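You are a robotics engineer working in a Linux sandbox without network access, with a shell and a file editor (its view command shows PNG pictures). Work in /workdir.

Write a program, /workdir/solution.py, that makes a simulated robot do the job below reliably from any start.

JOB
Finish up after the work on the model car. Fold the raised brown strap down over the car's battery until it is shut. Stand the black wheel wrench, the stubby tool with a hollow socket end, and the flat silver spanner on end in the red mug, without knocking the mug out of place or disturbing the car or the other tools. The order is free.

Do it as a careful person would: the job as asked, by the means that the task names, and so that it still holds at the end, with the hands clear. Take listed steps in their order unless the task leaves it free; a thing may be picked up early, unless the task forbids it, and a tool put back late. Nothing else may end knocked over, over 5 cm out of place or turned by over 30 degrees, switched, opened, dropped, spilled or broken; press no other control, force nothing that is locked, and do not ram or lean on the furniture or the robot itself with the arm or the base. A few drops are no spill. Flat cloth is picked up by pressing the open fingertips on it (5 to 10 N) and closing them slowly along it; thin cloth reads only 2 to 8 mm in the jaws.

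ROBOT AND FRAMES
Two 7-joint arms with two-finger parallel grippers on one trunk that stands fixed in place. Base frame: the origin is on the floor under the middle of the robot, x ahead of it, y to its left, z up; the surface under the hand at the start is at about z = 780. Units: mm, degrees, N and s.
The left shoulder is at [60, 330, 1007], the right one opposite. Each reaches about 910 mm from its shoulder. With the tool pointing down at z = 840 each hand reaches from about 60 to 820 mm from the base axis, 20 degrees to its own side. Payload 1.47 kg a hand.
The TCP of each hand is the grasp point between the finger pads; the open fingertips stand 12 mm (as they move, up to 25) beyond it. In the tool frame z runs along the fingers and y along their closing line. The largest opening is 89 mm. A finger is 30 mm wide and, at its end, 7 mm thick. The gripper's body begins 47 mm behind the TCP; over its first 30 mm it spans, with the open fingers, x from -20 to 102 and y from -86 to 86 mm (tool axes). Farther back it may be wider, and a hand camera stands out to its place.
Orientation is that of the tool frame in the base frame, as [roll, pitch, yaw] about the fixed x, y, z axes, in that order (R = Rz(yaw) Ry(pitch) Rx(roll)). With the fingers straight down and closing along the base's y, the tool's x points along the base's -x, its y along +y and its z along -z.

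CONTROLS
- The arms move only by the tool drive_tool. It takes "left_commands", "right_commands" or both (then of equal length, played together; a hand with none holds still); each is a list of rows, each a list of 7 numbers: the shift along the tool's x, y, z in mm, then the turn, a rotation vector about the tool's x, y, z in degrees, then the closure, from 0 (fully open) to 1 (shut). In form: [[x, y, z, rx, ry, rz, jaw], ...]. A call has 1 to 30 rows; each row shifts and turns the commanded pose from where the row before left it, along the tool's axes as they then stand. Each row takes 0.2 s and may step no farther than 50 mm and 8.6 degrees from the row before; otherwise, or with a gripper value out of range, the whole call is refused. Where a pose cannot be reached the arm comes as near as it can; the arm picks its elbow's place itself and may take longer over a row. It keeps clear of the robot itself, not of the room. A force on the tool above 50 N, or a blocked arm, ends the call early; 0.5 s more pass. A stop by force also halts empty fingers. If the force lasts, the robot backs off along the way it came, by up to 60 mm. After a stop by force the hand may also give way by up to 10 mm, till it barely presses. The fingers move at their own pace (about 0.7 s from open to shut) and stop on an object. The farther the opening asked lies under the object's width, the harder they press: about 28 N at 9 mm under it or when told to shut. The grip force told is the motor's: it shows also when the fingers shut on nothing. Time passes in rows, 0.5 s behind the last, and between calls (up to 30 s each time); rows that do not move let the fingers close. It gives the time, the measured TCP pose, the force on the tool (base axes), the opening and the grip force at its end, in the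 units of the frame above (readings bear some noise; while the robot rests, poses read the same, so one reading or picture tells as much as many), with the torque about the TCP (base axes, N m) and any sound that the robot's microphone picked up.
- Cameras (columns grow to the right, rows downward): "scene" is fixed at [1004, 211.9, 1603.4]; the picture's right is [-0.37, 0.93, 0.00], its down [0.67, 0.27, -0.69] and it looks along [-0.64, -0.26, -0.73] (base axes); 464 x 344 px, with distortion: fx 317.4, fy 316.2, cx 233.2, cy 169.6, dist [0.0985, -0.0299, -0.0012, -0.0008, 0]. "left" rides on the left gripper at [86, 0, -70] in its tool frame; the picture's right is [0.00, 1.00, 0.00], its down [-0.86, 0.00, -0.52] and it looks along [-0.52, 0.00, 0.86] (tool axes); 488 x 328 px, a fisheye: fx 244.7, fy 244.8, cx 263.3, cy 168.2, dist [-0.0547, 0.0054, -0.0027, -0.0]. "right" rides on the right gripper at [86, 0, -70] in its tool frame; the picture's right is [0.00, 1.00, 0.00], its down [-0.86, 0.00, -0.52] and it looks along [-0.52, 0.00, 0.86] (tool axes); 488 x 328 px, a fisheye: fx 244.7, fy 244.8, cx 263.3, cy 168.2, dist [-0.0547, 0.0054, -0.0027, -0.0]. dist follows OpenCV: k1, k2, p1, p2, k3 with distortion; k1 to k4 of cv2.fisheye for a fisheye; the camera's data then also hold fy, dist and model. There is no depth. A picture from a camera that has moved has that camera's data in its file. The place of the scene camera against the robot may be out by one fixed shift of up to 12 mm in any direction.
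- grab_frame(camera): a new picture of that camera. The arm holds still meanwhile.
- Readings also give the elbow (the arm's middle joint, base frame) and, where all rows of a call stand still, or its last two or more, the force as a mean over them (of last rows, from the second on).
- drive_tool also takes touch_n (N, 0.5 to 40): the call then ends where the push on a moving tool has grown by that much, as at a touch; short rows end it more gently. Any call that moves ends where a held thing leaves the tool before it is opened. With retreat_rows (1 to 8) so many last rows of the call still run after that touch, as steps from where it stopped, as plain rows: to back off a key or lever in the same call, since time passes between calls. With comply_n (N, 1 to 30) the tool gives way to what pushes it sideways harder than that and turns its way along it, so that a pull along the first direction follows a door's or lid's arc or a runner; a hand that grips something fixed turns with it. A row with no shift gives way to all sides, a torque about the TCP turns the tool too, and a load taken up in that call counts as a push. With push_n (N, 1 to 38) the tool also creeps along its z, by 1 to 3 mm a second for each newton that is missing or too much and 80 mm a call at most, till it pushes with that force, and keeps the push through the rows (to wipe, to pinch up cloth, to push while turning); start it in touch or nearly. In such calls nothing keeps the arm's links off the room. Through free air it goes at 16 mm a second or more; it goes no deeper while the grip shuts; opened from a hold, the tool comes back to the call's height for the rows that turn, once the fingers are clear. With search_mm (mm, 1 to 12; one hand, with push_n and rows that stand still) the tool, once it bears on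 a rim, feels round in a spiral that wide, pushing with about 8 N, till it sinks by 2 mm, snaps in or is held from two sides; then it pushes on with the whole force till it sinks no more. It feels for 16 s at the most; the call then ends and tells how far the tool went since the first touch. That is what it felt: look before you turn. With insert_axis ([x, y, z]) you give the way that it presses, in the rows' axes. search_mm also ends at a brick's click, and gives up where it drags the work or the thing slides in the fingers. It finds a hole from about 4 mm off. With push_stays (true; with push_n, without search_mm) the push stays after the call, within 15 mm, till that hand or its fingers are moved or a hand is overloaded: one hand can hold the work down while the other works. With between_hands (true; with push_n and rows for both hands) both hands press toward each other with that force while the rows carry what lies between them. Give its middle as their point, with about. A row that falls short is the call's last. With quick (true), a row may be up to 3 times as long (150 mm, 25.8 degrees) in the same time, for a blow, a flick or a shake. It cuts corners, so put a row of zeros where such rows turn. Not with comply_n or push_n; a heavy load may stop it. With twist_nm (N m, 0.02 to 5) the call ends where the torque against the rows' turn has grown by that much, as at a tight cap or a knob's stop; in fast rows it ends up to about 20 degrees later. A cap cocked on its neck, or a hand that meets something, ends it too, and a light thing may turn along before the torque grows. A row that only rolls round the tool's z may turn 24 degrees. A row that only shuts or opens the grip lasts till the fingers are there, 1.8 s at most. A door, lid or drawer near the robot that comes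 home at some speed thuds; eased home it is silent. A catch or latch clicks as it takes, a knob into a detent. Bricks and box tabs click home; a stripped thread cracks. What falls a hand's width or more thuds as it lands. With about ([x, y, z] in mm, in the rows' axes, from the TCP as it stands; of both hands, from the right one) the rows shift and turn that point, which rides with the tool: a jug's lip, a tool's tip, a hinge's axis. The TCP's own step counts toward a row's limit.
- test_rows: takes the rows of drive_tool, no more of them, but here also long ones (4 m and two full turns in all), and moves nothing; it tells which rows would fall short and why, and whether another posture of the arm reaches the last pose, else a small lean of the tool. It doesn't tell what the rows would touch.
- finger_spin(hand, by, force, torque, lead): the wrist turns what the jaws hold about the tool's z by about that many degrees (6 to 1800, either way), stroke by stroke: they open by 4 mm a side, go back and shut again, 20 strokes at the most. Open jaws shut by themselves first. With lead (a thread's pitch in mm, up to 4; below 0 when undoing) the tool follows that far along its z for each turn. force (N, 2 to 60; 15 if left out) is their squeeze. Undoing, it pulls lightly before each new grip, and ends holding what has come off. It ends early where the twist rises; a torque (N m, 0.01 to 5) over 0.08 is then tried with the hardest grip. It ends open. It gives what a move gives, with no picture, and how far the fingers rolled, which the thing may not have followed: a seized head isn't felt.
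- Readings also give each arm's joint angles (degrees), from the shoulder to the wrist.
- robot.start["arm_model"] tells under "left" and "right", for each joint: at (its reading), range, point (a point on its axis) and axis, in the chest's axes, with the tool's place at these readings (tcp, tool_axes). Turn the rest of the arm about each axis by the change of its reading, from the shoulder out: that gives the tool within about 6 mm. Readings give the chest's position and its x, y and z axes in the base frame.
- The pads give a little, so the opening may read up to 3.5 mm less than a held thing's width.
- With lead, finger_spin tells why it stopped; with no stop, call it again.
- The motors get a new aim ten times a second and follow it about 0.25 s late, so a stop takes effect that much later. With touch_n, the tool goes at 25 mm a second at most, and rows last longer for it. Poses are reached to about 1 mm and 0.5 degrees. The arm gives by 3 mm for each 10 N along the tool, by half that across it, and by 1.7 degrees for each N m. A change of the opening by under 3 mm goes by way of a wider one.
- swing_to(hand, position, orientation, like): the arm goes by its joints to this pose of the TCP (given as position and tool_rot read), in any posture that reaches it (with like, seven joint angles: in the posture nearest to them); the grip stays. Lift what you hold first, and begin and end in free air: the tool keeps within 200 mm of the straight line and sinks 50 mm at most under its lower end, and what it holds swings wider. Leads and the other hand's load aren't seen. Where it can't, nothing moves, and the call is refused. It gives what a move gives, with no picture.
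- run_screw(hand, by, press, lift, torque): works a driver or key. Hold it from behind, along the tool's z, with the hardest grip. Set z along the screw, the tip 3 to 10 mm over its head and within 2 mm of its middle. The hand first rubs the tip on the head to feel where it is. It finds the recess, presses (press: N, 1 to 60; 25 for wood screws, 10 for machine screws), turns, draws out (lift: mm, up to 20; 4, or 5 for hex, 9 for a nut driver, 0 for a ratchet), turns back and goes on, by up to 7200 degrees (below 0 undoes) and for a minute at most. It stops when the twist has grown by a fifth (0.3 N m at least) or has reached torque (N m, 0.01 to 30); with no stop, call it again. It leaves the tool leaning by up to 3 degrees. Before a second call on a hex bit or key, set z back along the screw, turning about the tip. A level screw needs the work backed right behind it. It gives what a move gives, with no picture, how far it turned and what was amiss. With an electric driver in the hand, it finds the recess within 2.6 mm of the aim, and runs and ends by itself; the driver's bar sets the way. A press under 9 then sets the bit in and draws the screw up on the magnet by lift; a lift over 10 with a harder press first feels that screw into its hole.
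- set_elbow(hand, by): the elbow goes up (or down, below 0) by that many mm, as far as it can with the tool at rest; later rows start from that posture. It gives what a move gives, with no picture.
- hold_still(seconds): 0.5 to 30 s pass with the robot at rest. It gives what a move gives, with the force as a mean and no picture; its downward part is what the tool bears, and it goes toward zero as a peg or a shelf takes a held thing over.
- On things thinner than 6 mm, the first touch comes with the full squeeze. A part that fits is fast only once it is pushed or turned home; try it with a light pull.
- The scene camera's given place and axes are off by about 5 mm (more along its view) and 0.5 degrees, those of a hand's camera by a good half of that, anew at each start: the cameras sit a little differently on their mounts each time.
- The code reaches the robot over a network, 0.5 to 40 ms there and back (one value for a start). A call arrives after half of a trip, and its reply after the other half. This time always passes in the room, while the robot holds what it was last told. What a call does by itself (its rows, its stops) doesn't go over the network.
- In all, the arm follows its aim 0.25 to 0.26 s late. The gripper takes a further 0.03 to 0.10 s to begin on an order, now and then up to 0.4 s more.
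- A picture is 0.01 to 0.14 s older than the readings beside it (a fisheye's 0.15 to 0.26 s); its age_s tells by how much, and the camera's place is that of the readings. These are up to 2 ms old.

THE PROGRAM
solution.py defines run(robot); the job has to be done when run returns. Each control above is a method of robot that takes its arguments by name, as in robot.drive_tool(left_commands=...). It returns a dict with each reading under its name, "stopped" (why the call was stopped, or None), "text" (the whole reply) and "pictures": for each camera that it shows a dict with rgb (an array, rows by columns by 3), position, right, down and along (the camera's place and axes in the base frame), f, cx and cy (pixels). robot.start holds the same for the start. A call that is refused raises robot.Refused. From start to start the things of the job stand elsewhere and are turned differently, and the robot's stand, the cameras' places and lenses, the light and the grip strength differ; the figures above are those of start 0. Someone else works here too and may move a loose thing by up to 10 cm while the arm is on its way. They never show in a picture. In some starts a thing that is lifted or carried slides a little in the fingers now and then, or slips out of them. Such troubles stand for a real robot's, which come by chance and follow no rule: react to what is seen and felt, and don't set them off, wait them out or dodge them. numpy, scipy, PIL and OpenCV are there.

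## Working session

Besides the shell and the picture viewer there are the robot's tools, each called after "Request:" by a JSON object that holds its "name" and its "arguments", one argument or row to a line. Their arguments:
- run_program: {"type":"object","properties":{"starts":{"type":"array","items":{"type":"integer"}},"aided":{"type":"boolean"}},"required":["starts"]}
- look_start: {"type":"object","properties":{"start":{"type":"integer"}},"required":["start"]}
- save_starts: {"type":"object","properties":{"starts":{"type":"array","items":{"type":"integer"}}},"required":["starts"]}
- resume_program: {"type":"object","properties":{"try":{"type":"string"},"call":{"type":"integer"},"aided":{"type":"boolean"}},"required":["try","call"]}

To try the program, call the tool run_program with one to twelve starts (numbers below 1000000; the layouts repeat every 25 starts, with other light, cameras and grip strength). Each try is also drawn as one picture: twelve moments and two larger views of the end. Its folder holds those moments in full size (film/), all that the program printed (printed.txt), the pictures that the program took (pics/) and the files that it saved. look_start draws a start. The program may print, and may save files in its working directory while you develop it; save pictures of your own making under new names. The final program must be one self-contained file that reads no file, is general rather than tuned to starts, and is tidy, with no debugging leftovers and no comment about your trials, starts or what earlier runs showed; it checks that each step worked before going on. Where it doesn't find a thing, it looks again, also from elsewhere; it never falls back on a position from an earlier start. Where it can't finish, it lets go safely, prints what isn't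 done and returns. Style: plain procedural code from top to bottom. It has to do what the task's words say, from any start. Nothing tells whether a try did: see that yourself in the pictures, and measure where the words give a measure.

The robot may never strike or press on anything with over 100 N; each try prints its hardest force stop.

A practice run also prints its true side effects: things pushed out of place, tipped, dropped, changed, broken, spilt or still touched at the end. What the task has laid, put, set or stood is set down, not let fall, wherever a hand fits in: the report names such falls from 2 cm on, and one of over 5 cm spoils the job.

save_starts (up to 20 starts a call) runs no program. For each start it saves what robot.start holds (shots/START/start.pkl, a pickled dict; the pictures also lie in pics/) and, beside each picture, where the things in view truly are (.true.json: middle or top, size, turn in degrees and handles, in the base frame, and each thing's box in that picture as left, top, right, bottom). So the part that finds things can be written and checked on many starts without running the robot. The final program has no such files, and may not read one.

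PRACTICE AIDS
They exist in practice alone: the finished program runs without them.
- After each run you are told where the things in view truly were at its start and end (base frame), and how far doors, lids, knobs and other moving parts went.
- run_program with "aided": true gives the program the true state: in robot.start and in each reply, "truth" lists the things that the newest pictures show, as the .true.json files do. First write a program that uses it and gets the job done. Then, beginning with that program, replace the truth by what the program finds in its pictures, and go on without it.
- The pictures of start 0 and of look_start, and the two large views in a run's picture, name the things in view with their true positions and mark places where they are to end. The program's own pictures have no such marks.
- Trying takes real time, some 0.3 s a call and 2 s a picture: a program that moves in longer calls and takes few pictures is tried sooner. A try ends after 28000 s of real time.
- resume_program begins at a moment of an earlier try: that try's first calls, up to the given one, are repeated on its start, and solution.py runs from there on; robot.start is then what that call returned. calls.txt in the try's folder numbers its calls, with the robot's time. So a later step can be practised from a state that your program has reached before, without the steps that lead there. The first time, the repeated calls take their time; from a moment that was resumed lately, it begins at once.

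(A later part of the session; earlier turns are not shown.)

```bash
cd /workdir; cat src/b_see.py
```

```text
# ---------------------------------------------------------------- pictures

def project(view, points):
    """Pixel places of base-frame points in a hand camera's fisheye picture."""
    d = (points - view["position"]) @ view["axes"]
    r = np.hypot(d[..., 0], d[..., 1]) + 1e-9
    t, k = np.arctan2(r, d[..., 2]), view["dist"]
    t2 = np.minimum(t * t, 2.5)
    s = t * (1 + t2 * (k[0] + t2 * (k[1] + t2 * (k[2] + t2 * k[3])))) / r
    return np.stack([view["cx"] + view["f"] * s * d[..., 0], view["cy"] + view["fy"] * s * d[..., 1]], -1)


def make_view(picture, tcp, axes, opening, cast=None):
    """A picture as planes of brightness, redness and warmth (against the bench's colour) and of usable pixels."""
    view = {key: picture[key] for key in ("f", "fy", "cx", "cy", "dist")}
    view.update(position=np.array(picture["position"], float), tcp=tcp, tool_axes=axes,
                axes=np.column_stack([picture["right"], picture["down"], picture["along"]]))
    rgb = cv2.GaussianBlur(np.asarray(picture["rgb"], np.float32), (0, 0), 0.6)
    rows, cols = np.indices(rgb.shape[:2])
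    usable = (np.hypot(cols - view["cx"], rows - view["cy"]) < 1.02 * view["f"]).astype(np.uint8)
    for corners in box_corners(hand_boxes(opening)[:7]):
        outline = cv2.convexHull(project(view, tcp + corners @ axes.T).round().astype(np.int32))
        cv2.fillConvexPoly(usable, outline, 0)
    usable = cv2.erode(usable, np.ones((9, 9), np.uint8))
    r, g, b = np.log(rgb + 12).transpose(2, 0, 1)
    view["planes"] = np.dstack([(r + g + b) / 3, r - g, g - b, usable]).astype(np.float32)
    if cast is None:
        _, red, warm, seen = sample(view, ground_grid((250.0, 480.0, -450.0, 450.0), 10.0, BENCH))
        cast = np.array([np.median(red[seen]), np.median(warm[seen])])
    view["planes"][..., 1:3] -= cast
    view["cast"] = cast
    return view


def sample(view, points):
    """Brightness, redness, warmth and usability where the points show in the picture."""
    uv = project(view, points).astype(np.float32).reshape(-1, 2)
    padded = np.resize(uv, (-(-len(uv) // 512), 512, 2))
    values = cv2.remap(view["planes"], padded, None, cv2.INTER_LINEAR).reshape(-1, 4)[:len(uv)]
    light, red, warm, usable = np.moveaxis(values.reshape(*points.shape[:-1], 4), -1, 0)
    return light, red, warm, usable > 0.99


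def step_across(view, points, normals, pixels):
    """What the planes gain from outside to inside an outline, and where that can be seen."""
    reach = np.linalg.norm(points - view["position"], axis=-1, keepdims=True) * pixels / view["f"]
    inner, outer = sample(view, points - reach * normals), sample(view, points + reach * normals)
    return inner[0] - outer[0], inner[1] - outer[1], inner[2] - outer[2], inner[3] & outer[3]


def soft(value, scale):
    return value / (np.abs(value) + scale)


def seen_mean(values, weights, seen, least):
    """Weighted mean over what is seen; it falls off when less than the least share is seen."""
    return (values * weights * seen).sum(-1) / np.maximum((weights * seen).sum(-1), least * weights.sum(-1))


def ground_grid(area, step, z):
    x, y = np.meshgrid(np.arange(area[0], area[1], step), np.arange(area[2], area[3], step), indexing="ij")
    return np.dstack([x, y, np.full_like(x, z)])


def area_round(place, reach):
    return place[0] - reach, place[0] + reach, place[1] - reach, place[1] + reach


def peaks(rates, count, spacing):
    rates, found = rates.copy(), []
    for _ in range(count):
        i, j = np.unravel_index(np.argmax(rates), rates.shape)
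        found.append((i, j))
        rates[max(0, i - spacing):i + spacing + 1, max(0, j - spacing):j + spacing + 1] = -np.inf
    return found


# ---------------------------------------------------------------- finding the tools

def tool_outline(name):
    """Rows of [along, across, normal along, normal across, weight] round a tool."""
    profile = WRENCH_PROFILE if name == "wrench" else SPANNER_PROFILE
    along = np.arange(profile[0, 0] + 2.0, profile[-1, 0] - 1, 3.0)
    half = np.interp(along, *profile.T)
    slope = np.interp(along + 0.5, *profile.T) - np.interp(along - 0.5, *profile.T)
    normals = unit(np.c_[-slope, np.ones_like(slope)])
    side = [np.c_[along, half, normals, np.where(np.abs(slope) > 0.4, 2.0, 1.0)]]
    if name == "wrench":
        side.append([[63 * end, across, end, 0, 2] for end in (-1, 1) for across in (1, 3, 5, 7)])
    else:
        for centre, radius, first, last, sign in ((-76.3, 10.6, 50, 180, 1), (-76.3, 7, 10, 180, -1),
                                                  (73, 14.4, 55, 130, 1), (74, 7, 95, 180, -1)):
            out = heading(np.arange(first, last, 120.0 / radius))[:, :2]
            side.append(np.c_[[centre, 0] + radius * out, sign * out, np.full(len(out), 1.2 if sign > 0 else 0.7)])
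    side = np.vstack(side)
    return np.vstack([side, side * [1, -1, 1, -1, 1]])


OUTLINE = {name: tool_outline(name) for name in LENGTH}


def rate_tool(view, name, centre, axis, flat, pixels, least, mug=None):
    """How well the tool fits the picture at many centres and axes; flat is the way its width spans.

    With a mug, what its wall hides is left out.
    """
    along, across, n_along, n_across, weights = OUTLINE[name].T
    centre, axis, flat = centre[:, None], axis[:, None], flat[:, None]
    points = centre + along[:, None] * axis
    if name == "wrench":
        sight = unit(points - view["position"])
        flat = unit(np.cross(axis, sight))
        depth = np.cross(axis, flat)
        bulge = np.sqrt(np.where(along < 0, 12.7, 10.0) ** 2 - np.minimum(across ** 2, 100)) * (np.abs(n_along) == 1)
        points = points - depth * (bulge * np.sign(along * (sight * axis).sum(-1) * (sight * depth).sum(-1)))[..., None]
    points = points + across[:, None] * flat
    light, red, warm, seen = step_across(view, points, n_along[:, None] * axis + n_across[:, None] * flat, pixels)
    if mug is not None:
        ray = view["position"] - points
        mouth = points + ray * (MUG_RIM - points[..., 2:]) / ray[..., 2:]
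        seen &= (points[..., 2] > MUG_RIM) | (np.linalg.norm(mouth[..., :2] - mug, axis=-1) < MUG_INSIDE)
    if name == "wrench":
        return seen_mean(soft(-light, 0.3), weights, seen, least)
    edge = np.hypot(light, 2 * (red + warm))
    light, red, warm, _ = step_across(view, points, n_across[:, None] * axis - n_along[:, None] * flat, pixels)
    return seen_mean(soft(edge, 0.15) - 0.7 * soft(np.hypot(light, 2 * (red + warm)), 0.15), weights, seen, least)


def pixel_size(view, place):
    return np.linalg.norm(place - view["position"]) / view["f"]


def colour_suits(view, name, place):
    """1 if the colour within the outline suits the lying tool (black, or bare metal), down to 0 if not."""
    middle = at_height(place, BENCH + AXIS_HEIGHT[name]) + np.linspace(-55, 55, 23)[:, None, None] * heading(place[2])
    across = np.linspace(-1, 1, 5)[:, None] * heading(place[2] + 90)
    light, red, warm, seen = sample(view, middle + across * (9 if name == "wrench" else 3))
    beside, _, _, beside_seen = sample(view, middle + across[[0, -1]] * 28)
    seen = seen.all(1)
    if seen.sum() < 8 or not beside_seen.any():
        return 0.0
    ground = np.median(beside[beside_seen])
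    plain = (np.abs(np.median(red, 1) - 0.05) < 0.3) & (np.abs(np.median(warm, 1)) < 0.38)
    suits = plain & (light.min(1) < ground - 0.4 if name == "wrench" else light.max(1) > ground - 0.8)
    return float(np.clip((suits[seen].mean() - 0.4) / 0.4, 0, 1))


def fit_lying(view, name, guess):
    """Refine [x, y, yaw] of a tool that lies on the bench; gives it with its rating."""
    def rate(rows, pixels):
        return rate_tool(view, name, at_height(rows, BENCH + AXIS_HEIGHT[name]), heading(rows[:, 2]),
                         heading(rows[:, 2] + 90), pixels, 0.7)
    wide = max(1.2, 2.5 / pixel_size(view, at_height(guess, BENCH)))
    rough, _ = climb(lambda rows: rate(rows, wide), guess, [2.0, 2.0, 1.5], 1)
    place, rating = climb(lambda rows: rate(rows, 1.2), rough, [1.0, 1.0, 0.7], 2)
    return place, rating * colour_suits(view, name, place)


def find_tool(view, name, area, car):
    """Search an area, but for the car, for a lying tool's outline at every turn; gives [x, y, yaw] and a rating."""
    step, margin = 2.5, 38
    grid = ground_grid(np.array(area) + np.array([-1, 1, -1, 1]) * step * margin, step, BENCH + AXIS_HEIGHT[name])
    light, red, warm, seen = sample(view, grid)
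    seen = cv2.erode(seen.astype(np.uint8), np.ones((5, 5), np.uint8))
    slopes = [np.gradient(cv2.GaussianBlur(plane, (0, 0), 0.7)) for plane in (light, 2 * (red + warm))]
    if name == "wrench":
        field = (slopes[0][0] + 1j * slopes[0][1]) / (np.hypot(*slopes[0]) + 0.1)
    else:
        field = sum((gx + 1j * gy) ** 2 for gx, gy in slopes) / (sum(gx * gx + gy * gy for gx, gy in slopes) + 0.002)
    shape = [fft.next_fast_len(n) for n in seen.shape]
    spectrum = fft.fft2((field * seen).astype(np.complex64), shape)
    outline = np.vstack([OUTLINE[name], OUTLINE[name] * [-1, 1, -1, 1, 1]])
    best, turn = np.full(seen.shape, -np.inf), np.zeros(seen.shape)
    for yaw in np.arange(0.0, 180.0, 3.0):
        spin = np.exp(1j * np.radians(yaw))
        cells = (outline[:, 0] + 1j * outline[:, 1]) * spin / step
        normals = ((outline[:, 2] + 1j * outline[:, 3]) * spin) ** (1 if name == "wrench" else 2)
        kernel = np.zeros(shape, np.complex64)
        np.add.at(kernel, (cells.real.round().astype(int), cells.imag.round().astype(int)), normals * outline[:, 4])
        rates = fft.ifft2(spectrum * fft.fft2(kernel).conj()).real[:seen.shape[0], :seen.shape[1]]
        turn[rates > best], best = yaw, np.maximum(best, rates)
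    best[:margin] = best[-margin:] = best[:, :margin] = best[:, -margin:] = -np.inf
    if car is not None:
        offset = grid - at_height(car, 0.0)
        best[(offset @ heading(car[2]) > 30) & (np.abs(offset @ heading(car[2] + 90) - WHEELBASE / 2) < 330)] = -np.inf
    found = [fit_lying(view, name, [*grid[i, j, :2], turn[i, j] + flip])
             for i, j in peaks(best, 4, 8) for flip in (0, 180)]
    return max(found, key=lambda item: item[1])


def find_clutter(view, name, place):
    """Spheres for whatever else lies on the bench round a tool."""
    grid = ground_grid(area_round(place, 200), 2.0, BENCH + 8)
    light, red, warm, seen = sample(view, grid)
    differs = np.zeros(seen.shape)
    for plane, offset, weight in ((light, 0.0, 1.0), (red, 2.0, 1.5), (warm, 2.0, 1.5)):
        plane = np.where(seen, plane, np.median(plane[seen]))
        ground = cv2.medianBlur(np.clip((plane + offset) * 45, 0, 255).astype(np.uint8), 41) / 45 - offset
        differs += (weight * (plane - ground)) ** 2
    solid = cv2.morphologyEx((differs > 0.33 ** 2).astype(np.uint8), cv2.MORPH_OPEN, np.ones((5, 5), np.uint8))
    points = grid[::3, ::3][solid[::3, ::3] > 0]
    away = segment_distance(points[:, :2], *lying_ends(name, place)[:, :2])
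    points = points[(away > 21) & (away < 90)]
    return np.c_[points + 4 * UP, np.full(len(points), 4.0)]


def lying_ends(name, place):
    return at_height(place, BENCH + AXIS_HEIGHT[name]) + np.array([[-0.5], [0.5]]) * LENGTH[name] * heading(place[2])


def held_line(held, fits):
    """Free end and axis of the held tool in the tool frame, for fits of [reach, rise, angle, side]."""
    fits = np.asarray(fits, float)
    c, s, zero = np.cos(np.radians(fits[..., 2])), np.sin(np.radians(fits[..., 2])), np.zeros_like(fits[..., 2])
    axis, rise = np.stack([c, zero, s], -1), np.stack([s, zero, -c], -1)
    return held["grip"] + fits[..., :1] * axis + fits[..., 1:2] * rise + fits[..., 3:] * [0, 1, 0], axis


def fit_held(view, held, turns):
    """Measure how the tool sits in the fingers, trying the given turns from its last angle."""
    name, last = held["name"], held["fit"]

    def rate(fits, pixels):
        tip, axis = held_line(held, fits)
        centre = view["tcp"] + (tip - axis * LENGTH[name] / 2) @ view["tool_axes"].T
        flat = np.tile(view["tool_axes"][:, 1], (len(fits), 1))
        rates = rate_tool(view, name, centre, held["end"] * axis @ view["tool_axes"].T, flat, pixels, 0.4)
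        return rates - 0.01 * np.log1p(((fits - last) / [6, 1.5, 3, 3]) ** 2).sum(1)
    slides = np.arange(-45.0, LENGTH[name] + 6 - last[0], 3.0)
    grid = last + np.array(list(itertools.product(slides, [0], turns, [-3, -1.5, 0, 1.5, 3])))
    rough, _ = climb(lambda fits: rate(fits, 3.0), grid[np.argmax(rate(grid, 4.0))], [2.0, 2.0, 2.0, 0.8], 1)
    return climb(lambda fits: rate(fits, 1.5), rough, [1.0, 1.0, 1.0, 0.4], 2)


def fit_standing(views, name, mug):
    """Find a tool that stands in the mug; gives its foot and top, and a rating."""
    room = MUG_INSIDE - AXIS_HEIGHT[name] + 2

    def line(rows):
        foot = at_height(mug + rows[:, :2], MUG_FLOOR + 2)
        return foot, unit(at_height(mug + rows[:, 2:4], MUG_RIM) - foot)

    def rate(rows, end, roll, pixels):
        foot, axis = line(rows)
        flat = unit(np.cross(axis, heading(roll)))
        rates = [rate_tool(view, name, foot + axis * LENGTH[name] / 2, end * axis, flat, pixels, 0.55, mug)
                 for view in views]
        outside = np.maximum(np.linalg.norm(rows.reshape(-1, 2, 2), axis=2) - room, 0).sum(1)
        return np.mean(rates, 0) - 0.03 * outside
    ring = heading(np.arange(0, 360, 15.0))[:, :2] * (room - 3)
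    spots = np.vstack([[[0, 0]], ring[::4] / 2, ring[::2]])
    rows = np.array([[*foot, *mouth] for foot in spots for mouth in np.vstack([ring, spots[:7]])])
    kinds = [(end, roll) for end in (1, -1) for roll in ((0.0,) if name == "wrench" else (0.0, 60.0, 120.0))]
    rates = np.array([rate(rows, *kind, 3.5) for kind in kinds])
    found = []
    for k in np.argsort(-rates.max(1))[:2]:
        rough, _ = climb(lambda r: rate(r, *kinds[k], 2.5), rows[np.argmax(rates[k])], [4.0, 4.0, 2.0, 2.0], 1)
        found.append(climb(lambda r: rate(r, *kinds[k], 1.3), rough, [2.0, 2.0, 1.0, 1.0], 1))
    best, rating = max(found, key=lambda item: item[1])
    foot, axis = line(best[None])
    return np.vstack([foot, foot + axis * (LENGTH[name] - 2)]), rating


# ---------------------------------------------------------------- finding the mug

def rate_mug(view, places, pixels):
    """How well the mug at many places fits the red edges in the picture: its rim, sides and foot."""
    centre = at_height(places, 0.0)[:, None]
    offset = at_height(view["position"], 0.0) - centre
    distance = np.linalg.norm(offset, axis=-1)
    angles = np.arange(-172.5, 180, 15.0)
    out = heading(bearing(offset) + angles)
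    facing = distance * np.cos(np.radians(angles)) - MUG_RADIUS
    thick = facing * (MUG_RIM - BENCH) / np.linalg.norm(at_height(places, MUG_RIM) - view["position"], axis=-1)[:, None]
    graze = np.degrees(np.arccos(MUG_RADIUS / np.maximum(distance, MUG_RADIUS)))
    sides = heading(bearing(offset) + graze * np.repeat([-1, 1], 5))
    heights = np.tile(np.linspace(BENCH + 12, MUG_RIM - 8, 5), 2)[:, None] * UP
    rim, foot = centre + MUG_RIM * UP, centre + (BENCH + 2) * UP
    points = np.concatenate([rim + MUG_RADIUS * out, rim + (MUG_RADIUS - 1.5) * out,
                             foot + (MUG_RADIUS - 1) * out, centre + MUG_RADIUS * sides + heights], 1)
    above = view["position"][2] - MUG_RIM > 0.35 * distance[..., None]
    normals = np.concatenate([np.where(above, out, UP), np.where(above, -out, UP), unit(out - UP), sides], 1)
    weights = np.concatenate([(facing < 0) * above[..., 0] * 1.0, (thick > 2) * 1.0, (thick > 2) * 0.7,
                              np.clip(distance / 150 - 0.3, 0, 1) * np.ones(10)], 1)
    _, red, _, seen = step_across(view, points, normals, pixels)
    return seen_mean(soft(red, 0.2), weights, seen, 0.6)


def fit_mug(view, guess):
    wide = max(1.5, 3.0 / pixel_size(view, at_height(guess, MUG_RIM)))
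    rough, _ = climb(lambda rows: rate_mug(view, rows, wide), guess[:2], [3.0, 3.0], 2)
    return climb(lambda rows: rate_mug(view, rows, 1.5), rough, [1.0, 1.0], 3)


def find_mug(view, area):
    """Search an area for the mug; gives the place of its axis and a rating."""
    grid = ground_grid(area, 5.0, MUG_RIM)
    near_red = np.zeros(grid.shape[:2], np.uint8)
    for drop in (0, 45):
        _, red, _, seen = sample(view, grid - drop * UP)
        near_red |= (red > 0.45) & seen
    near_red = cv2.dilate(near_red, np.ones((25, 25), np.uint8)) > 0
    rates = np.full(near_red.shape, -1.0)
    if near_red.any():
        wide = max(2.0, 3.5 / pixel_size(view, grid[near_red].mean(0)))
        rates[near_red] = rate_mug(view, grid[near_red], wide)
    return max((fit_mug(view, grid[i, j]) for i, j in peaks(rates, 3, 3)), key=lambda item: item[1])


def handle_free(view, mug):
    """For each of HANDLE_WAYS, whether the picture shows that the mug's handle does not point that way."""
    points = at_height(mug, 0.0) + heading(HANDLE_WAYS)[:, None] * HANDLE_ARC[:, :1] + HANDLE_ARC[:, 1:] * UP
    sight = unit(points - view["position"])
    aside = unit(np.cross(sight, UP))
    _, red, _, seen = sample(view, points + np.array([-7, 0, 7])[:, None, None, None] * aside)
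    wall = at_height(mug, 0.0) + np.linspace(BENCH, MUG_RIM, 6)[:, None, None, None] * UP - view["position"]
    hidden = (np.linalg.norm(np.cross(wall, sight), axis=-1) < MUG_RADIUS + 2).any(0)
    return (seen.all(0) & ~hidden & (red.max(0) < 0.3)).sum(1) >= 2


# ---------------------------------------------------------------- finding the car and its strap

def rate_wheel(view, places, yaw):
    """How well a white rim in a black tyre, facing the robot, fits the picture at many places."""
    angles = np.radians(np.arange(0, 360, 15.0))[:, None]
    out = np.cos(angles) * heading(np.asarray(yaw, float) + 90)[..., None, :] + np.sin(angles) * UP
    centre = at_height(places, AXLE_HEIGHT)[..., None, :]
    hub, spokes, rim, tyre = (sample(view, centre + radius * out) for radius in (4, 28, 40, 50))
    gain = (soft(rim[0] - tyre[0], 0.6) + 0.5 * soft(spokes[0] - tyre[0], 0.6) + 0.3 * soft(spokes[0] - hub[0], 0.6)
            - np.abs(rim[1] - 0.12) - np.abs(rim[2] - 0.12)) / 1.8
    return seen_mean(gain, np.ones(len(angles)), rim[3] & tyre[3] & spokes[3] & hub[3], 0.9)


def fit_car(views, guess):
    def rate(cars):
        wheels = on_car(cars, [[0, 0, 0], [0, WHEELBASE, 0]])
        rates = np.array([rate_wheel(view, wheels, cars[:, 2:]) for view in views])
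        return rates.max(0).mean(1) + 0.3 * np.maximum(rates, 0).sum((0, 2))
    car, _ = climb(rate, guess, [3.0, 3.0, 0.8], 4)
    wheels = on_car(car, [[0, 0, 0], [0, WHEELBASE, 0]])
    return car, float(np.max([rate_wheel(view, wheels, car[2]) for view in views], 0).min())


def find_car(views):
    """Find the car by its two near wheels; gives [x, y, yaw] and a rating."""
    step = 6.0
    grid = ground_grid((420.0, 900.0, -560.0, 640.0), step, AXLE_HEIGHT)
    rates = np.max([rate_wheel(view, grid, 0.0) for view in views], 0)
    front = cv2.dilate(rates, np.ones((3, 3), np.uint8))
    found = []
    for yaw in np.arange(-40.0, 41.0, 2.0):
        shift = np.round(WHEELBASE * heading(yaw + 90)[:2] / step).astype(int)
        pairs = rates + np.roll(front, -shift, (0, 1))
        i, j = np.unravel_index(np.argmax(pairs), pairs.shape)
        found.append((pairs[i, j], [*grid[i, j, :2], yaw]))
    return fit_car(views, max(found)[1])


def strap_point(angle, radius, above=0.0):
    """A point of the strap in the car's frame: so far from the hinge and so far over its middle plane."""
    c, s = np.cos(np.radians(angle)), np.sin(np.radians(angle))
    return HINGE + np.stack(np.broadcast_arrays(0.0, radius * c - above * s, radius * s + above * c), -1)


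def rate_strap(view, cars, angles):
    """How well a brown bar, at many car places and strap angles, fits the picture."""
    def brown(points):
        _, red, warm, seen = sample(view, points)
        return np.clip(np.minimum(warm - 0.1, 0.9 - red) / 0.3, 0, 1) * np.clip((red - 0.12) / 0.15, 0, 1), seen
    line = on_car(cars, strap_point(angles[:, None], np.linspace(12, STRAP_LENGTH - 6, 24), 1.0))
    across = heading(cars[:, 2])[:, None]
    normal = unit(np.cross(line[:, -1:] - line[:, :1], line - view["position"]))
    half = 9 * np.abs((normal * across).sum(-1, keepdims=True)) + 1
    pixel = np.linalg.norm(line - view["position"], axis=-1, keepdims=True) / view["f"]
    inside = [brown(line + k * half * normal) for k in (-0.7, 0, 0.7)]
    outside = [brown(line + k * (half + 1.5 * pixel) * normal)[0] for k in (-1, 1)]
    gain = sum(value for value, _ in inside) / 3 - sum(outside) / 2
    beyond, seen = brown(line[:, -1] + 12 * unit(line[:, -1] - line[:, 0]))
    return seen_mean(gain, np.ones(24), inside[1][1], 0.8) - 0.05 * beyond * seen


def fit_strap(views, car):
    """Refine the car's place by its strap; gives the car, the strap's angle and a rating."""
    def rate(rows):
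        cars = np.c_[rows[:, :2], np.full(len(rows), car[2])]
        drift = np.linalg.norm(rows[:, :2] - car[:2], axis=1)
        return np.mean([rate_strap(view, cars, rows[:, 2]) for view in views], 0) - 0.1 * (drift / 12) ** 2
    grid = np.array(list(itertools.product(range(-9, 10, 3), range(-9, 10, 3), range(0, 104, 2)))) + [*car[:2], 0]
    best, rating = climb(rate, grid[np.argmax(rate(grid))], [1.5, 1.5, 1.0], 2)
    return np.r_[best[:2], car[2]], best[2], rating
```

```bash
cd /workdir; cat src/c_plan.py
```

```text
# ---------------------------------------------------------------- the arm's model

def arm_model(start, hand):
    given, chest = start["arm_model"][hand], np.array(start["chest axes"]).T
    axes = unit(np.array(given["axis"]) @ chest.T)
    limits = np.array(given["range"], float)
    limits[3], limits[5] = np.clip(limits[3], 12, 164), np.clip(limits[5], -70, 155)
    return {"at": np.array(given["at"]), "limits": limits, "axes": axes,
            "skew": np.array([np.cross(np.eye(3), axis) for axis in axes]),
            "points": np.array(given["point"]) @ chest.T + start["chest position"],
            "tcp": chest @ given["tcp"] + start["chest position"],
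            "tool": Rotation.from_matrix(chest @ np.array(given["tool_axes"]).T).as_matrix()}


def forward(model, joints):
    """TCP, tool axes, and a point and the direction of each joint's axis, for rows of joint angles."""
    turns = np.radians(joints - model["at"])[..., None, None]
    spin, shift = np.tile(np.eye(3), (len(joints), 1, 1)), np.zeros((len(joints), 3))
    points, axes = [], []
    for j, skew in enumerate(model["skew"]):
        points.append(spin @ model["points"][j] + shift)
        axes.append(spin @ model["axes"][j])
        spin = spin @ (np.eye(3) + np.sin(turns[:, j]) * skew + (1 - np.cos(turns[:, j])) * (skew @ skew))
        shift = points[-1] - spin @ model["points"][j]
    return spin @ model["tcp"] + shift, spin @ model["tool"], np.stack(points, 1), np.stack(axes, 1)


def solve(model, joints, poses, rounds):
    """Joint angles near the given ones for rows of hand poses, and by how much they miss."""
    goal = tool_axes(poses[:, 3], poses[:, 4])
    for _ in range(rounds):
        tcp, tool, points, axes = forward(model, joints)
        error = np.c_[(poses[:, :3] - tcp) / 300, Rotation.from_matrix(goal @ tool.transpose(0, 2, 1)).as_rotvec()]
        effect = np.concatenate([np.cross(axes, tcp[:, None] - points) / 300, axes], 2)
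        change = (effect @ np.linalg.solve(effect.transpose(0, 2, 1) @ effect + 1e-3 * np.eye(6), error[..., None]))
        change = np.degrees(change[..., 0])
        joints = joints + change / np.maximum(1, np.abs(change).max(1, keepdims=True) / 20)
    return joints, 300 * np.linalg.norm(error, axis=1)


def postures(model, poses, swivels):
    """Elbow-up joint angles for rows of hand poses, with the elbow swung aside by about the given angles."""
    joints = np.tile([0.0, 0.0, 0.0, 90.0, 0.0, 90.0, 0.0], (len(poses), 1))
    joints[:, 0] = bearing(poses[:, :3] - model["points"][0]) * np.sign(model["axes"][0, 2]) - 0.7 * swivels
    joints[:, 2] = swivels
    _, tool, _, axes = forward(model, joints)
    joints[:, 6] = wrap(poses[:, 3] - bearing(tool[:, :, 0])) * np.sign(axes[:, 6, 2])
    for share, rounds in ((0.0, 12), (0.25, 3), (0.5, 3), (0.75, 3), (1.0, 5)):
        joints, _ = solve(model, joints, poses * [1, 1, 1, 1, share], rounds)
    joints[:, ::2] = wrap(joints[:, ::2])
    return joints


def arm_spheres(model, joints):
    """Spheres [x, y, z, radius] for the upper arm, the forearm and the wrist."""
    tcp, tool, points, axes = forward(model, joints)
    back = axes[:, 4] * np.sign(((points[:, 3] - points[:, 4]) * axes[:, 4]).sum(1, keepdims=True))
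    parts = [((points[:, 1] + points[:, 2]) / 2, 70), (points[:, 3], 75)]
    parts += [(points[:, 4] + length * back, 58) for length in (0, 80, 160, 240)]
    parts += [(tcp - length * tool[:, :, 2], 47) for length in (170, 215, 260)]
    return np.stack([np.c_[centre, np.full(len(centre), radius)] for centre, radius in parts], 1)


# ---------------------------------------------------------------- what is in the way

def spheres_along(a, b, radius):
    count = max(2, int(np.linalg.norm(np.subtract(b, a)) / max(0.7 * radius, 5)) + 1)
    return np.c_[np.linspace(a, b, count), np.full(count, float(radius))]


def car_spheres(car, whole):
    """The car's wheels, posts, aerial and leads; the whole car also has its deck and its strap."""
    ring = np.array([[23, 36 * np.cos(a), AXLE_HEIGHT + 36 * np.sin(a), 27] for a in np.radians(range(0, 360, 30))])
    parts = [ring, ring + [0, WHEELBASE, 0, 0]]
    bars = [([52, -58, 170], [230, -58, 170], 18), ([145, 95, 135], [145, 35, 275], 8),
            ([91, 174, 105], [105, 178, 150], 7), ([105, 178, 150], [150, 190, 150], 7),
            ([110, 245, 110], [190, 245, 110], 35), ([70, 420, 150], [220, 420, 150], 30)]
    if whole:
        bars += [([115, -80, 75], [115, 470, 75], 50), ([60, 440, 75], [220, 440, 75], 50),
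                 ([103, 27, 100], [103, 100, 225], 14)]
    parts += [spheres_along(np.add(a, BENCH * UP), np.add(b, BENCH * UP), radius) for a, b, radius in bars]
    parts = np.vstack(parts)
    return np.c_[on_car(car, parts[:, :3]), parts[:, 3]]


def mug_spheres(scene):
    """The mug's wall, its handle wherever that may point, and the tools that stand in it."""
    centre = at_height(scene["mug"], 0.0)
    ring = centre + (MUG_RADIUS - 2) * heading(np.arange(0, 360, 7.5))
    parts = [np.c_[ring + (MUG_RIM - 2) * UP, np.full(len(ring), 2.5)],
             spheres_along(centre + (BENCH + 15) * UP, centre + (MUG_RIM - MUG_RADIUS - 3) * UP, MUG_RADIUS + 2)]
    for way in HANDLE_WAYS[~scene["handle free"]]:
        parts.append(np.c_[centre + heading(way) * HANDLE_ARC[:, :1] + HANDLE_ARC[:, 1:] * UP, np.full(5, 9.0)])
    for name, ends in scene["standing"].items():
        foot, top = centre + ends
        parts.append(spheres_along(foot, top - 6 * unit(top - foot), 13.5 if name == "wrench" else 11))
    return np.vstack(parts)


def obstacles(job, hand, but=None, whole_car=True):
    """Spheres for all that this hand must keep clear of, the rest of the robot included."""
    scene, other = job["scene"], HANDS[hand == "left"]
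    tcp, tool = measured(job, other)
    parts = [arm_spheres(job["models"][other], joints_of(job, other)[None])[0],
             spheres_along(tcp - 30 * tool[:, 2], tcp - 110 * tool[:, 2], 105)]
    for model in job["models"].values():
        parts.append(spheres_along(model["points"][0] - 250 * UP, model["points"][0] + 20 * UP, 75))
    if scene["car"] is not None:
        parts.append(car_spheres(scene["car"], whole_car))
    if scene["mug"] is not None:
        parts.append(mug_spheres(scene))
    parts += [spheres_along(*lying_ends(name, place), 13) for name, place in scene["lying"].items() if name != but]
    return np.vstack(parts)


def hand_gaps(poses, boxes, spheres):
    """For rows of hand poses, the least gap between the hand's boxes and the spheres."""
    gaps = np.full(len(poses), 100.0)
    if len(spheres):
        local = (spheres[:, :3] - poses[:, None, :3]) @ tool_axes(poses[:, 3], poses[:, 4])
        for low, high in boxes:
            beyond = np.maximum(np.maximum(low - local, local - high), 0)
            gaps = np.minimum(gaps, (np.sqrt((beyond * beyond).sum(-1)) - spheres[:, 3]).min(1))
    return gaps


def held_boxes(held):
    tip, axis = held_line(held, held["fit"])
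    centres = tip - np.linspace(10, LENGTH[held["name"]] - 10, 7)[:, None] * axis
    return np.stack([centres - 14, centres + 14], 1)


def rate_paths(model, joints, paths, boxes, spheres):
    """Follow many hand paths from the given joint angles.

    Gives for each its least gap (mm), its least room to a joint's limit (degrees; below 0 if the arm
    cannot follow) and how far its busiest joint turns.
    """
    gap, room, travel = np.full(len(paths), 100.0), np.full(len(paths), 180.0), np.zeros_like(joints)
    corners = box_corners(boxes[4:]).reshape(-1, 3)
    for poses in paths.transpose(1, 0, 2):
        moved, miss = solve(model, joints, poses, 5)
        travel, joints = travel + np.abs(moved - joints), moved
        spare = np.minimum(joints - model["limits"][:, 0], model["limits"][:, 1] - joints).min(1)
        room = np.minimum(room, np.where(miss < 3, spare, -miss))
        arm = arm_spheres(model, joints)[:, 2:]
        apart = np.linalg.norm(arm[:, :, None, :3] - spheres[:, :3], axis=-1) - arm[..., 3:] - spheres[:, 3]
        lowest = poses[:, 2] + (tool_axes(poses[:, 3], poses[:, 4])[:, 2] @ corners.T).min(1)
        gap = np.min([gap, apart.min((1, 2)), (arm[..., 2] - arm[..., 3]).min(1) - BENCH, lowest - BENCH,
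                      hand_gaps(poses, boxes, spheres)], 0)
    return gap, room, travel.max(1)


def merit(gap, room, travel):
    """One figure for a path: more is better, and below 0 it cannot be used."""
    good = 2 + np.minimum(gap, 20) / 20 + np.minimum(room, 20) / 20 - travel / 300
    return np.where((gap > 4) & (room > 2), good, -100.0)


def between(corners, count):
    """Paths with so many poses for each leg through rows of corner poses, given as (path, corner, 5)."""
    corners = np.asarray(corners, float)
    shares = np.arange(1, count + 1)[:, None] / count
    legs = [corners[:, k, None] + shares * (corners[:, k + 1] - corners[:, k])[:, None]
            for k in range(corners.shape[1] - 1)]
    return np.concatenate([corners[:, :1]] + legs, 1)


def rate_ways(job, hand, ways, boxes, spheres, swivels=(-50, -25, 0, 25, 50)):
    """The merit of each way (a list of corner poses), and the joint angles that it is best begun with."""
    model, count = job["models"][hand], len(swivels)
    paths = np.repeat(between(ways, 3), count, 0)
    swivels = np.tile(np.array(swivels, float), len(ways))
    joints = postures(model, paths[:, 0], swivels)
    merits = (merit(*rate_paths(model, joints, paths, boxes, spheres)) - np.abs(swivels) / 250).reshape(-1, count)
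    return merits.max(1), joints.reshape(-1, count, 7)[np.arange(len(ways)), merits.argmax(1)]


# ---------------------------------------------------------------- planning the grip and the stand

def nominal_hold(name, end, tilt):
    """How a tool sits in fingers that took it off the bench leaning by tilt; end is the end left free."""
    up = np.array([np.sin(np.radians(tilt)), 0, -np.cos(np.radians(tilt))])
    grip = np.array([-15.0, 0, fingertip(GRIP_WIDTH[name])]) + (AXIS_HEIGHT[name] - TIP_LIFT) * up
    return {"name": name, "end": end, "grip": grip, "fit": np.array([REACH[name, end], 0.0, tilt, 0.0])}


def grip_pose(held, place):
    """The hand pose in which the tool, lying at that place, sits in the fingers as given."""
    free_end = lying_ends(held["name"], place)[(held["end"] + 1) // 2]
    return pose_with(held_line(held, held["fit"])[0], free_end, place[2] + 90 - 90 * held["end"], held["fit"][2])


def upright_pose(held, foot, yaw, lean=0.0):
    """The hand pose that holds the tool on end with its foot at a place, its top leaning toward the hand."""
    return pose_with(held_line(held, held["fit"])[0], foot, yaw, held["fit"][2] - 90 - lean)


def entry_height(scene):
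    return max([MUG_RIM] + [ends[1, 2] for ends in scene["standing"].values()]) + 22


def mug_look_pose(scene, held, yaw):
    """A pose from which the camera sees into the mug, past the held tool."""
    camera = at_height(scene["mug"], 0.0) + 65 * heading(yaw) + 45 * heading(yaw + 90)
    pose = pose_with(CAMERA, camera, yaw, -8.0)
    pose[2] = entry_height(scene) + 10 - (tool_axes(yaw, -8.0) @ held_line(held, held["fit"])[0])[2] + 25
    return pose


def stand_merits(job, hand, held):
    """For each of STAND_YAWS, how well the arm can look into the mug and stand the tool in it."""
    scene, ways = job["scene"], []
    for yaw in STAND_YAWS:
        down = upright_pose(held, at_height(scene["mug"], MUG_FLOOR + 10), yaw, MOST_LEAN[held["name"]])
        ways.append([mug_look_pose(scene, held, yaw), upright_pose(held, at_height(scene["mug"], entry_height(scene)), yaw),
                     down, backed_off(down)])
    spheres = obstacles(job, hand, but=held["name"])
    spheres = spheres[np.linalg.norm(spheres[:, :2] - scene["mug"], axis=1) > MUG_RADIUS + 5]
    return rate_ways(job, hand, ways, hand_boxes(RELEASE_OPENING), spheres, (0,))[0]


def backed_off(pose):
    return pose - np.r_[65 * tool_axes(pose[3], pose[4])[:, 2], 0, 0]


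def best_spot(scene, held, yaw):
    """Where in the mug (from its axis) the tool's foot goes, for this yaw; gives the spot, the lean and a merit."""
    name = held["name"]
    spots = ground_grid((-26, 27, -26, 27), 2.0, 0.0).reshape(-1, 3)[:, :2]
    spots = spots[np.linalg.norm(spots, axis=1) < MUG_INSIDE - AXIS_HEIGHT[name] - 3]
    half = FOOT_WIDTH[name, held["end"]] / 2 - AXIS_HEIGHT[name]
    section = spots[:, None] + np.linspace(-half, half, 3)[:, None] * heading(yaw + 90)[:2]
    to_wall = MUG_INSIDE - AXIS_HEIGHT[name] - np.linalg.norm(section, axis=-1).max(1)
    gap = to_wall
    for other, ends in scene["standing"].items():
        gap = np.minimum(gap, segment_distance(section, *ends[:, :2]).min(1) - AXIS_HEIGHT[other] - AXIS_HEIGHT[name])
    ahead, aside = spots @ heading(yaw)[:2], spots @ heading(yaw + 90)[:2]
    to_rim = np.sqrt(np.maximum((MUG_INSIDE - 3) ** 2 - (np.abs(aside) + 6) ** 2, 0)) - ahead - 4
    leans = np.clip(np.degrees(np.arctan2(to_rim, MUG_RIM - MUG_FLOOR)), 0, MOST_LEAN[name])
    poses = np.array([upright_pose(held, at_height(scene["mug"] + spot, MUG_FLOOR), yaw, lean)
                      for spot, lean in zip(spots, leans)])
    hand_gap = hand_gaps(poses, hand_boxes(RELEASE_OPENING), mug_spheres(scene))
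    merits = np.minimum(gap, 6) / 3 + np.minimum(hand_gap, 8) / 4
    if scene["standing"]:
        merits += np.minimum(gap, 12) / 8 + np.minimum(ahead, 14) / 30 - np.abs(aside) / 30
    else:
        merits += spots @ scene["far side"] / 20 - np.abs(to_wall - 6) / 4
    merits = np.where((gap > 1) & (hand_gap > 0.5), merits, merits - 100)
    return spots[np.argmax(merits)], leans[np.argmax(merits)], merits.max()


def plan_stand(job, hand, held):
    """The yaws from which the held tool can be stood in the mug, the best first, with their merits."""
    merits = stand_merits(job, hand, held)
    safe = np.minimum(merits, np.minimum(np.roll(merits, 1), np.roll(merits, -1)))
    found = [(yaw, own + 0.3 * max(around, 0) + best_spot(job["scene"], held, yaw)[2])
             for yaw, own, around in zip(STAND_YAWS, merits, safe) if own > 0]
    return sorted([item for item in found if item[1] > -50], key=lambda item: -item[1])


def plan_grips(job, name, clutter):
    """The ways to take a lying tool so that it can then be stood in the mug, the best first."""
    place, plans = job["scene"]["lying"][name], []
    holds = [nominal_hold(name, end, tilt) for end in (1, -1) for tilt in TILTS]
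    poses = np.array([grip_pose(held, place) for held in holds])
    openings = [GRIP_WIDTH[name] + spare for spare in (20, 10)]
    finger_gaps = np.array([hand_gaps(poses, hand_boxes(opening), clutter) for opening in openings])
    for hand in HANDS:
        ways = [[raised(pose, LOOK_LIFT), raised(pose, 60), pose] for pose in poses]
        merits, joints = rate_ways(job, hand, ways, hand_boxes(openings[0]), obstacles(job, hand, but=name))
        for k in np.flatnonzero(merits > 0):
            narrow = int(finger_gaps[0, k] < 4)
            worth = (merits[k] + np.clip(finger_gaps[narrow, k], -4, 6) / 4 - 0.3 * narrow
                     - abs(holds[k]["fit"][2] - TILTS[0]) / 25 + 0.2 * (holds[k]["end"] == -1)
                     - job["setbacks"].count((name, hand, holds[k]["end"])))
            plans.append({"hand": hand, "held": holds[k], "opening": openings[narrow], "joints": joints[k],
                          "merit": worth})
    return sorted(plans, key=lambda plan: -plan["merit"])


def plan_carry(job, hand, held, goal):
    """A way for the hand, with the held tool, from where it is to a pose; None if there is none."""
    model, start = job["models"][hand], pose_of(job, hand)
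    shoulder, shares = model["points"][0], np.linspace(0, 1, 17)
    spans = np.linalg.norm(np.array([start[:2], goal[:2]]) - shoulder[:2], axis=1)
    first = bearing(start[:3] - shoulder)
    sweep, paths = wrap(bearing(goal[:3] - shoulder) - first), []
    for lift, extra, lead in itertools.product((0, 50, 100), (0, 360, -360), (0.0, 0.15, -0.15)):
        path = np.tile(start, (len(shares), 1))
        path[:, :2] = shoulder[:2] + np.interp(shares, [0, 1], spans)[:, None] * heading(first + sweep * shares)[:, :2]
        path[:, 2] = start[2] + (goal[2] - start[2]) * shares + lift * np.minimum(4 * shares, 1) * (1 - shares)
        path[:, 3] = start[3] + (wrap(goal[3] - start[3]) + extra) * shares
        path[:, 4] = start[4] + (goal[4] - start[4]) * (shares + lead * np.sin(np.pi * shares))
        paths.append(path)
    paths = np.array(paths)
    boxes = np.concatenate([hand_boxes(GRIP_WIDTH[held["name"]]), held_boxes(held)])
    joints = np.tile(joints_of(job, hand), (len(paths), 1))
    gap, room, travel = rate_paths(model, joints, paths[:, 1:], boxes, obstacles(job, hand, but=held["name"]))
    merits = merit(gap - 8, room + 6, travel) - paths[:, :, 2].mean(1) / 1000
    return [paths[k, 1:] for k in np.argsort(-merits)[:3] if merits[k] > -50]


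def plan_strap(job, angle):
    """The ways for a shut hand to lay the strap down, the best first."""
    car, plans = job["scene"]["car"], []
    tips = [strap_point(angle, PUSH_RADIUS, 30) + 70 * UP, strap_point(angle, PUSH_RADIUS, 30)]
    tips += [strap_point(a, PUSH_RADIUS, 5 + 7 * np.sin(np.radians(a))) for a in np.linspace(max(angle, 6), 6, 6)]
    tips = on_car(car, tips + [strap_point(0, PUSH_RADIUS, 3)]) - 2 * heading(car[2])
    corner = np.array([15.0, 0, fingertip(0)])
    styles = list(itertools.product((180, 168, 192), (-35, -25, -45, -55)))
    ways = np.array([[pose_with(corner, tip, car[2] + yaw, pitch) for tip in tips] for yaw, pitch in styles])
    ways = np.concatenate([ways[:, :1] + np.r_[-110 * heading(car[2])[:2], 40, 0, 0], ways], 1)
    for hand in HANDS:
        merits, joints = rate_ways(job, hand, ways, hand_boxes(0), obstacles(job, hand, whole_car=False), (-25, 0, 25))
        plans += [{"hand": hand, "way": ways[k], "joints": joints[k],
                   "merit": merits[k] - abs(yaw - 180) / 60 - abs(pitch + 35) / 60 - 0.5 * (hand != job["last hand"])}
                  for k, (yaw, pitch) in enumerate(styles) if merits[k] > 0]
    return sorted(plans, key=lambda plan: -plan["merit"])
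```

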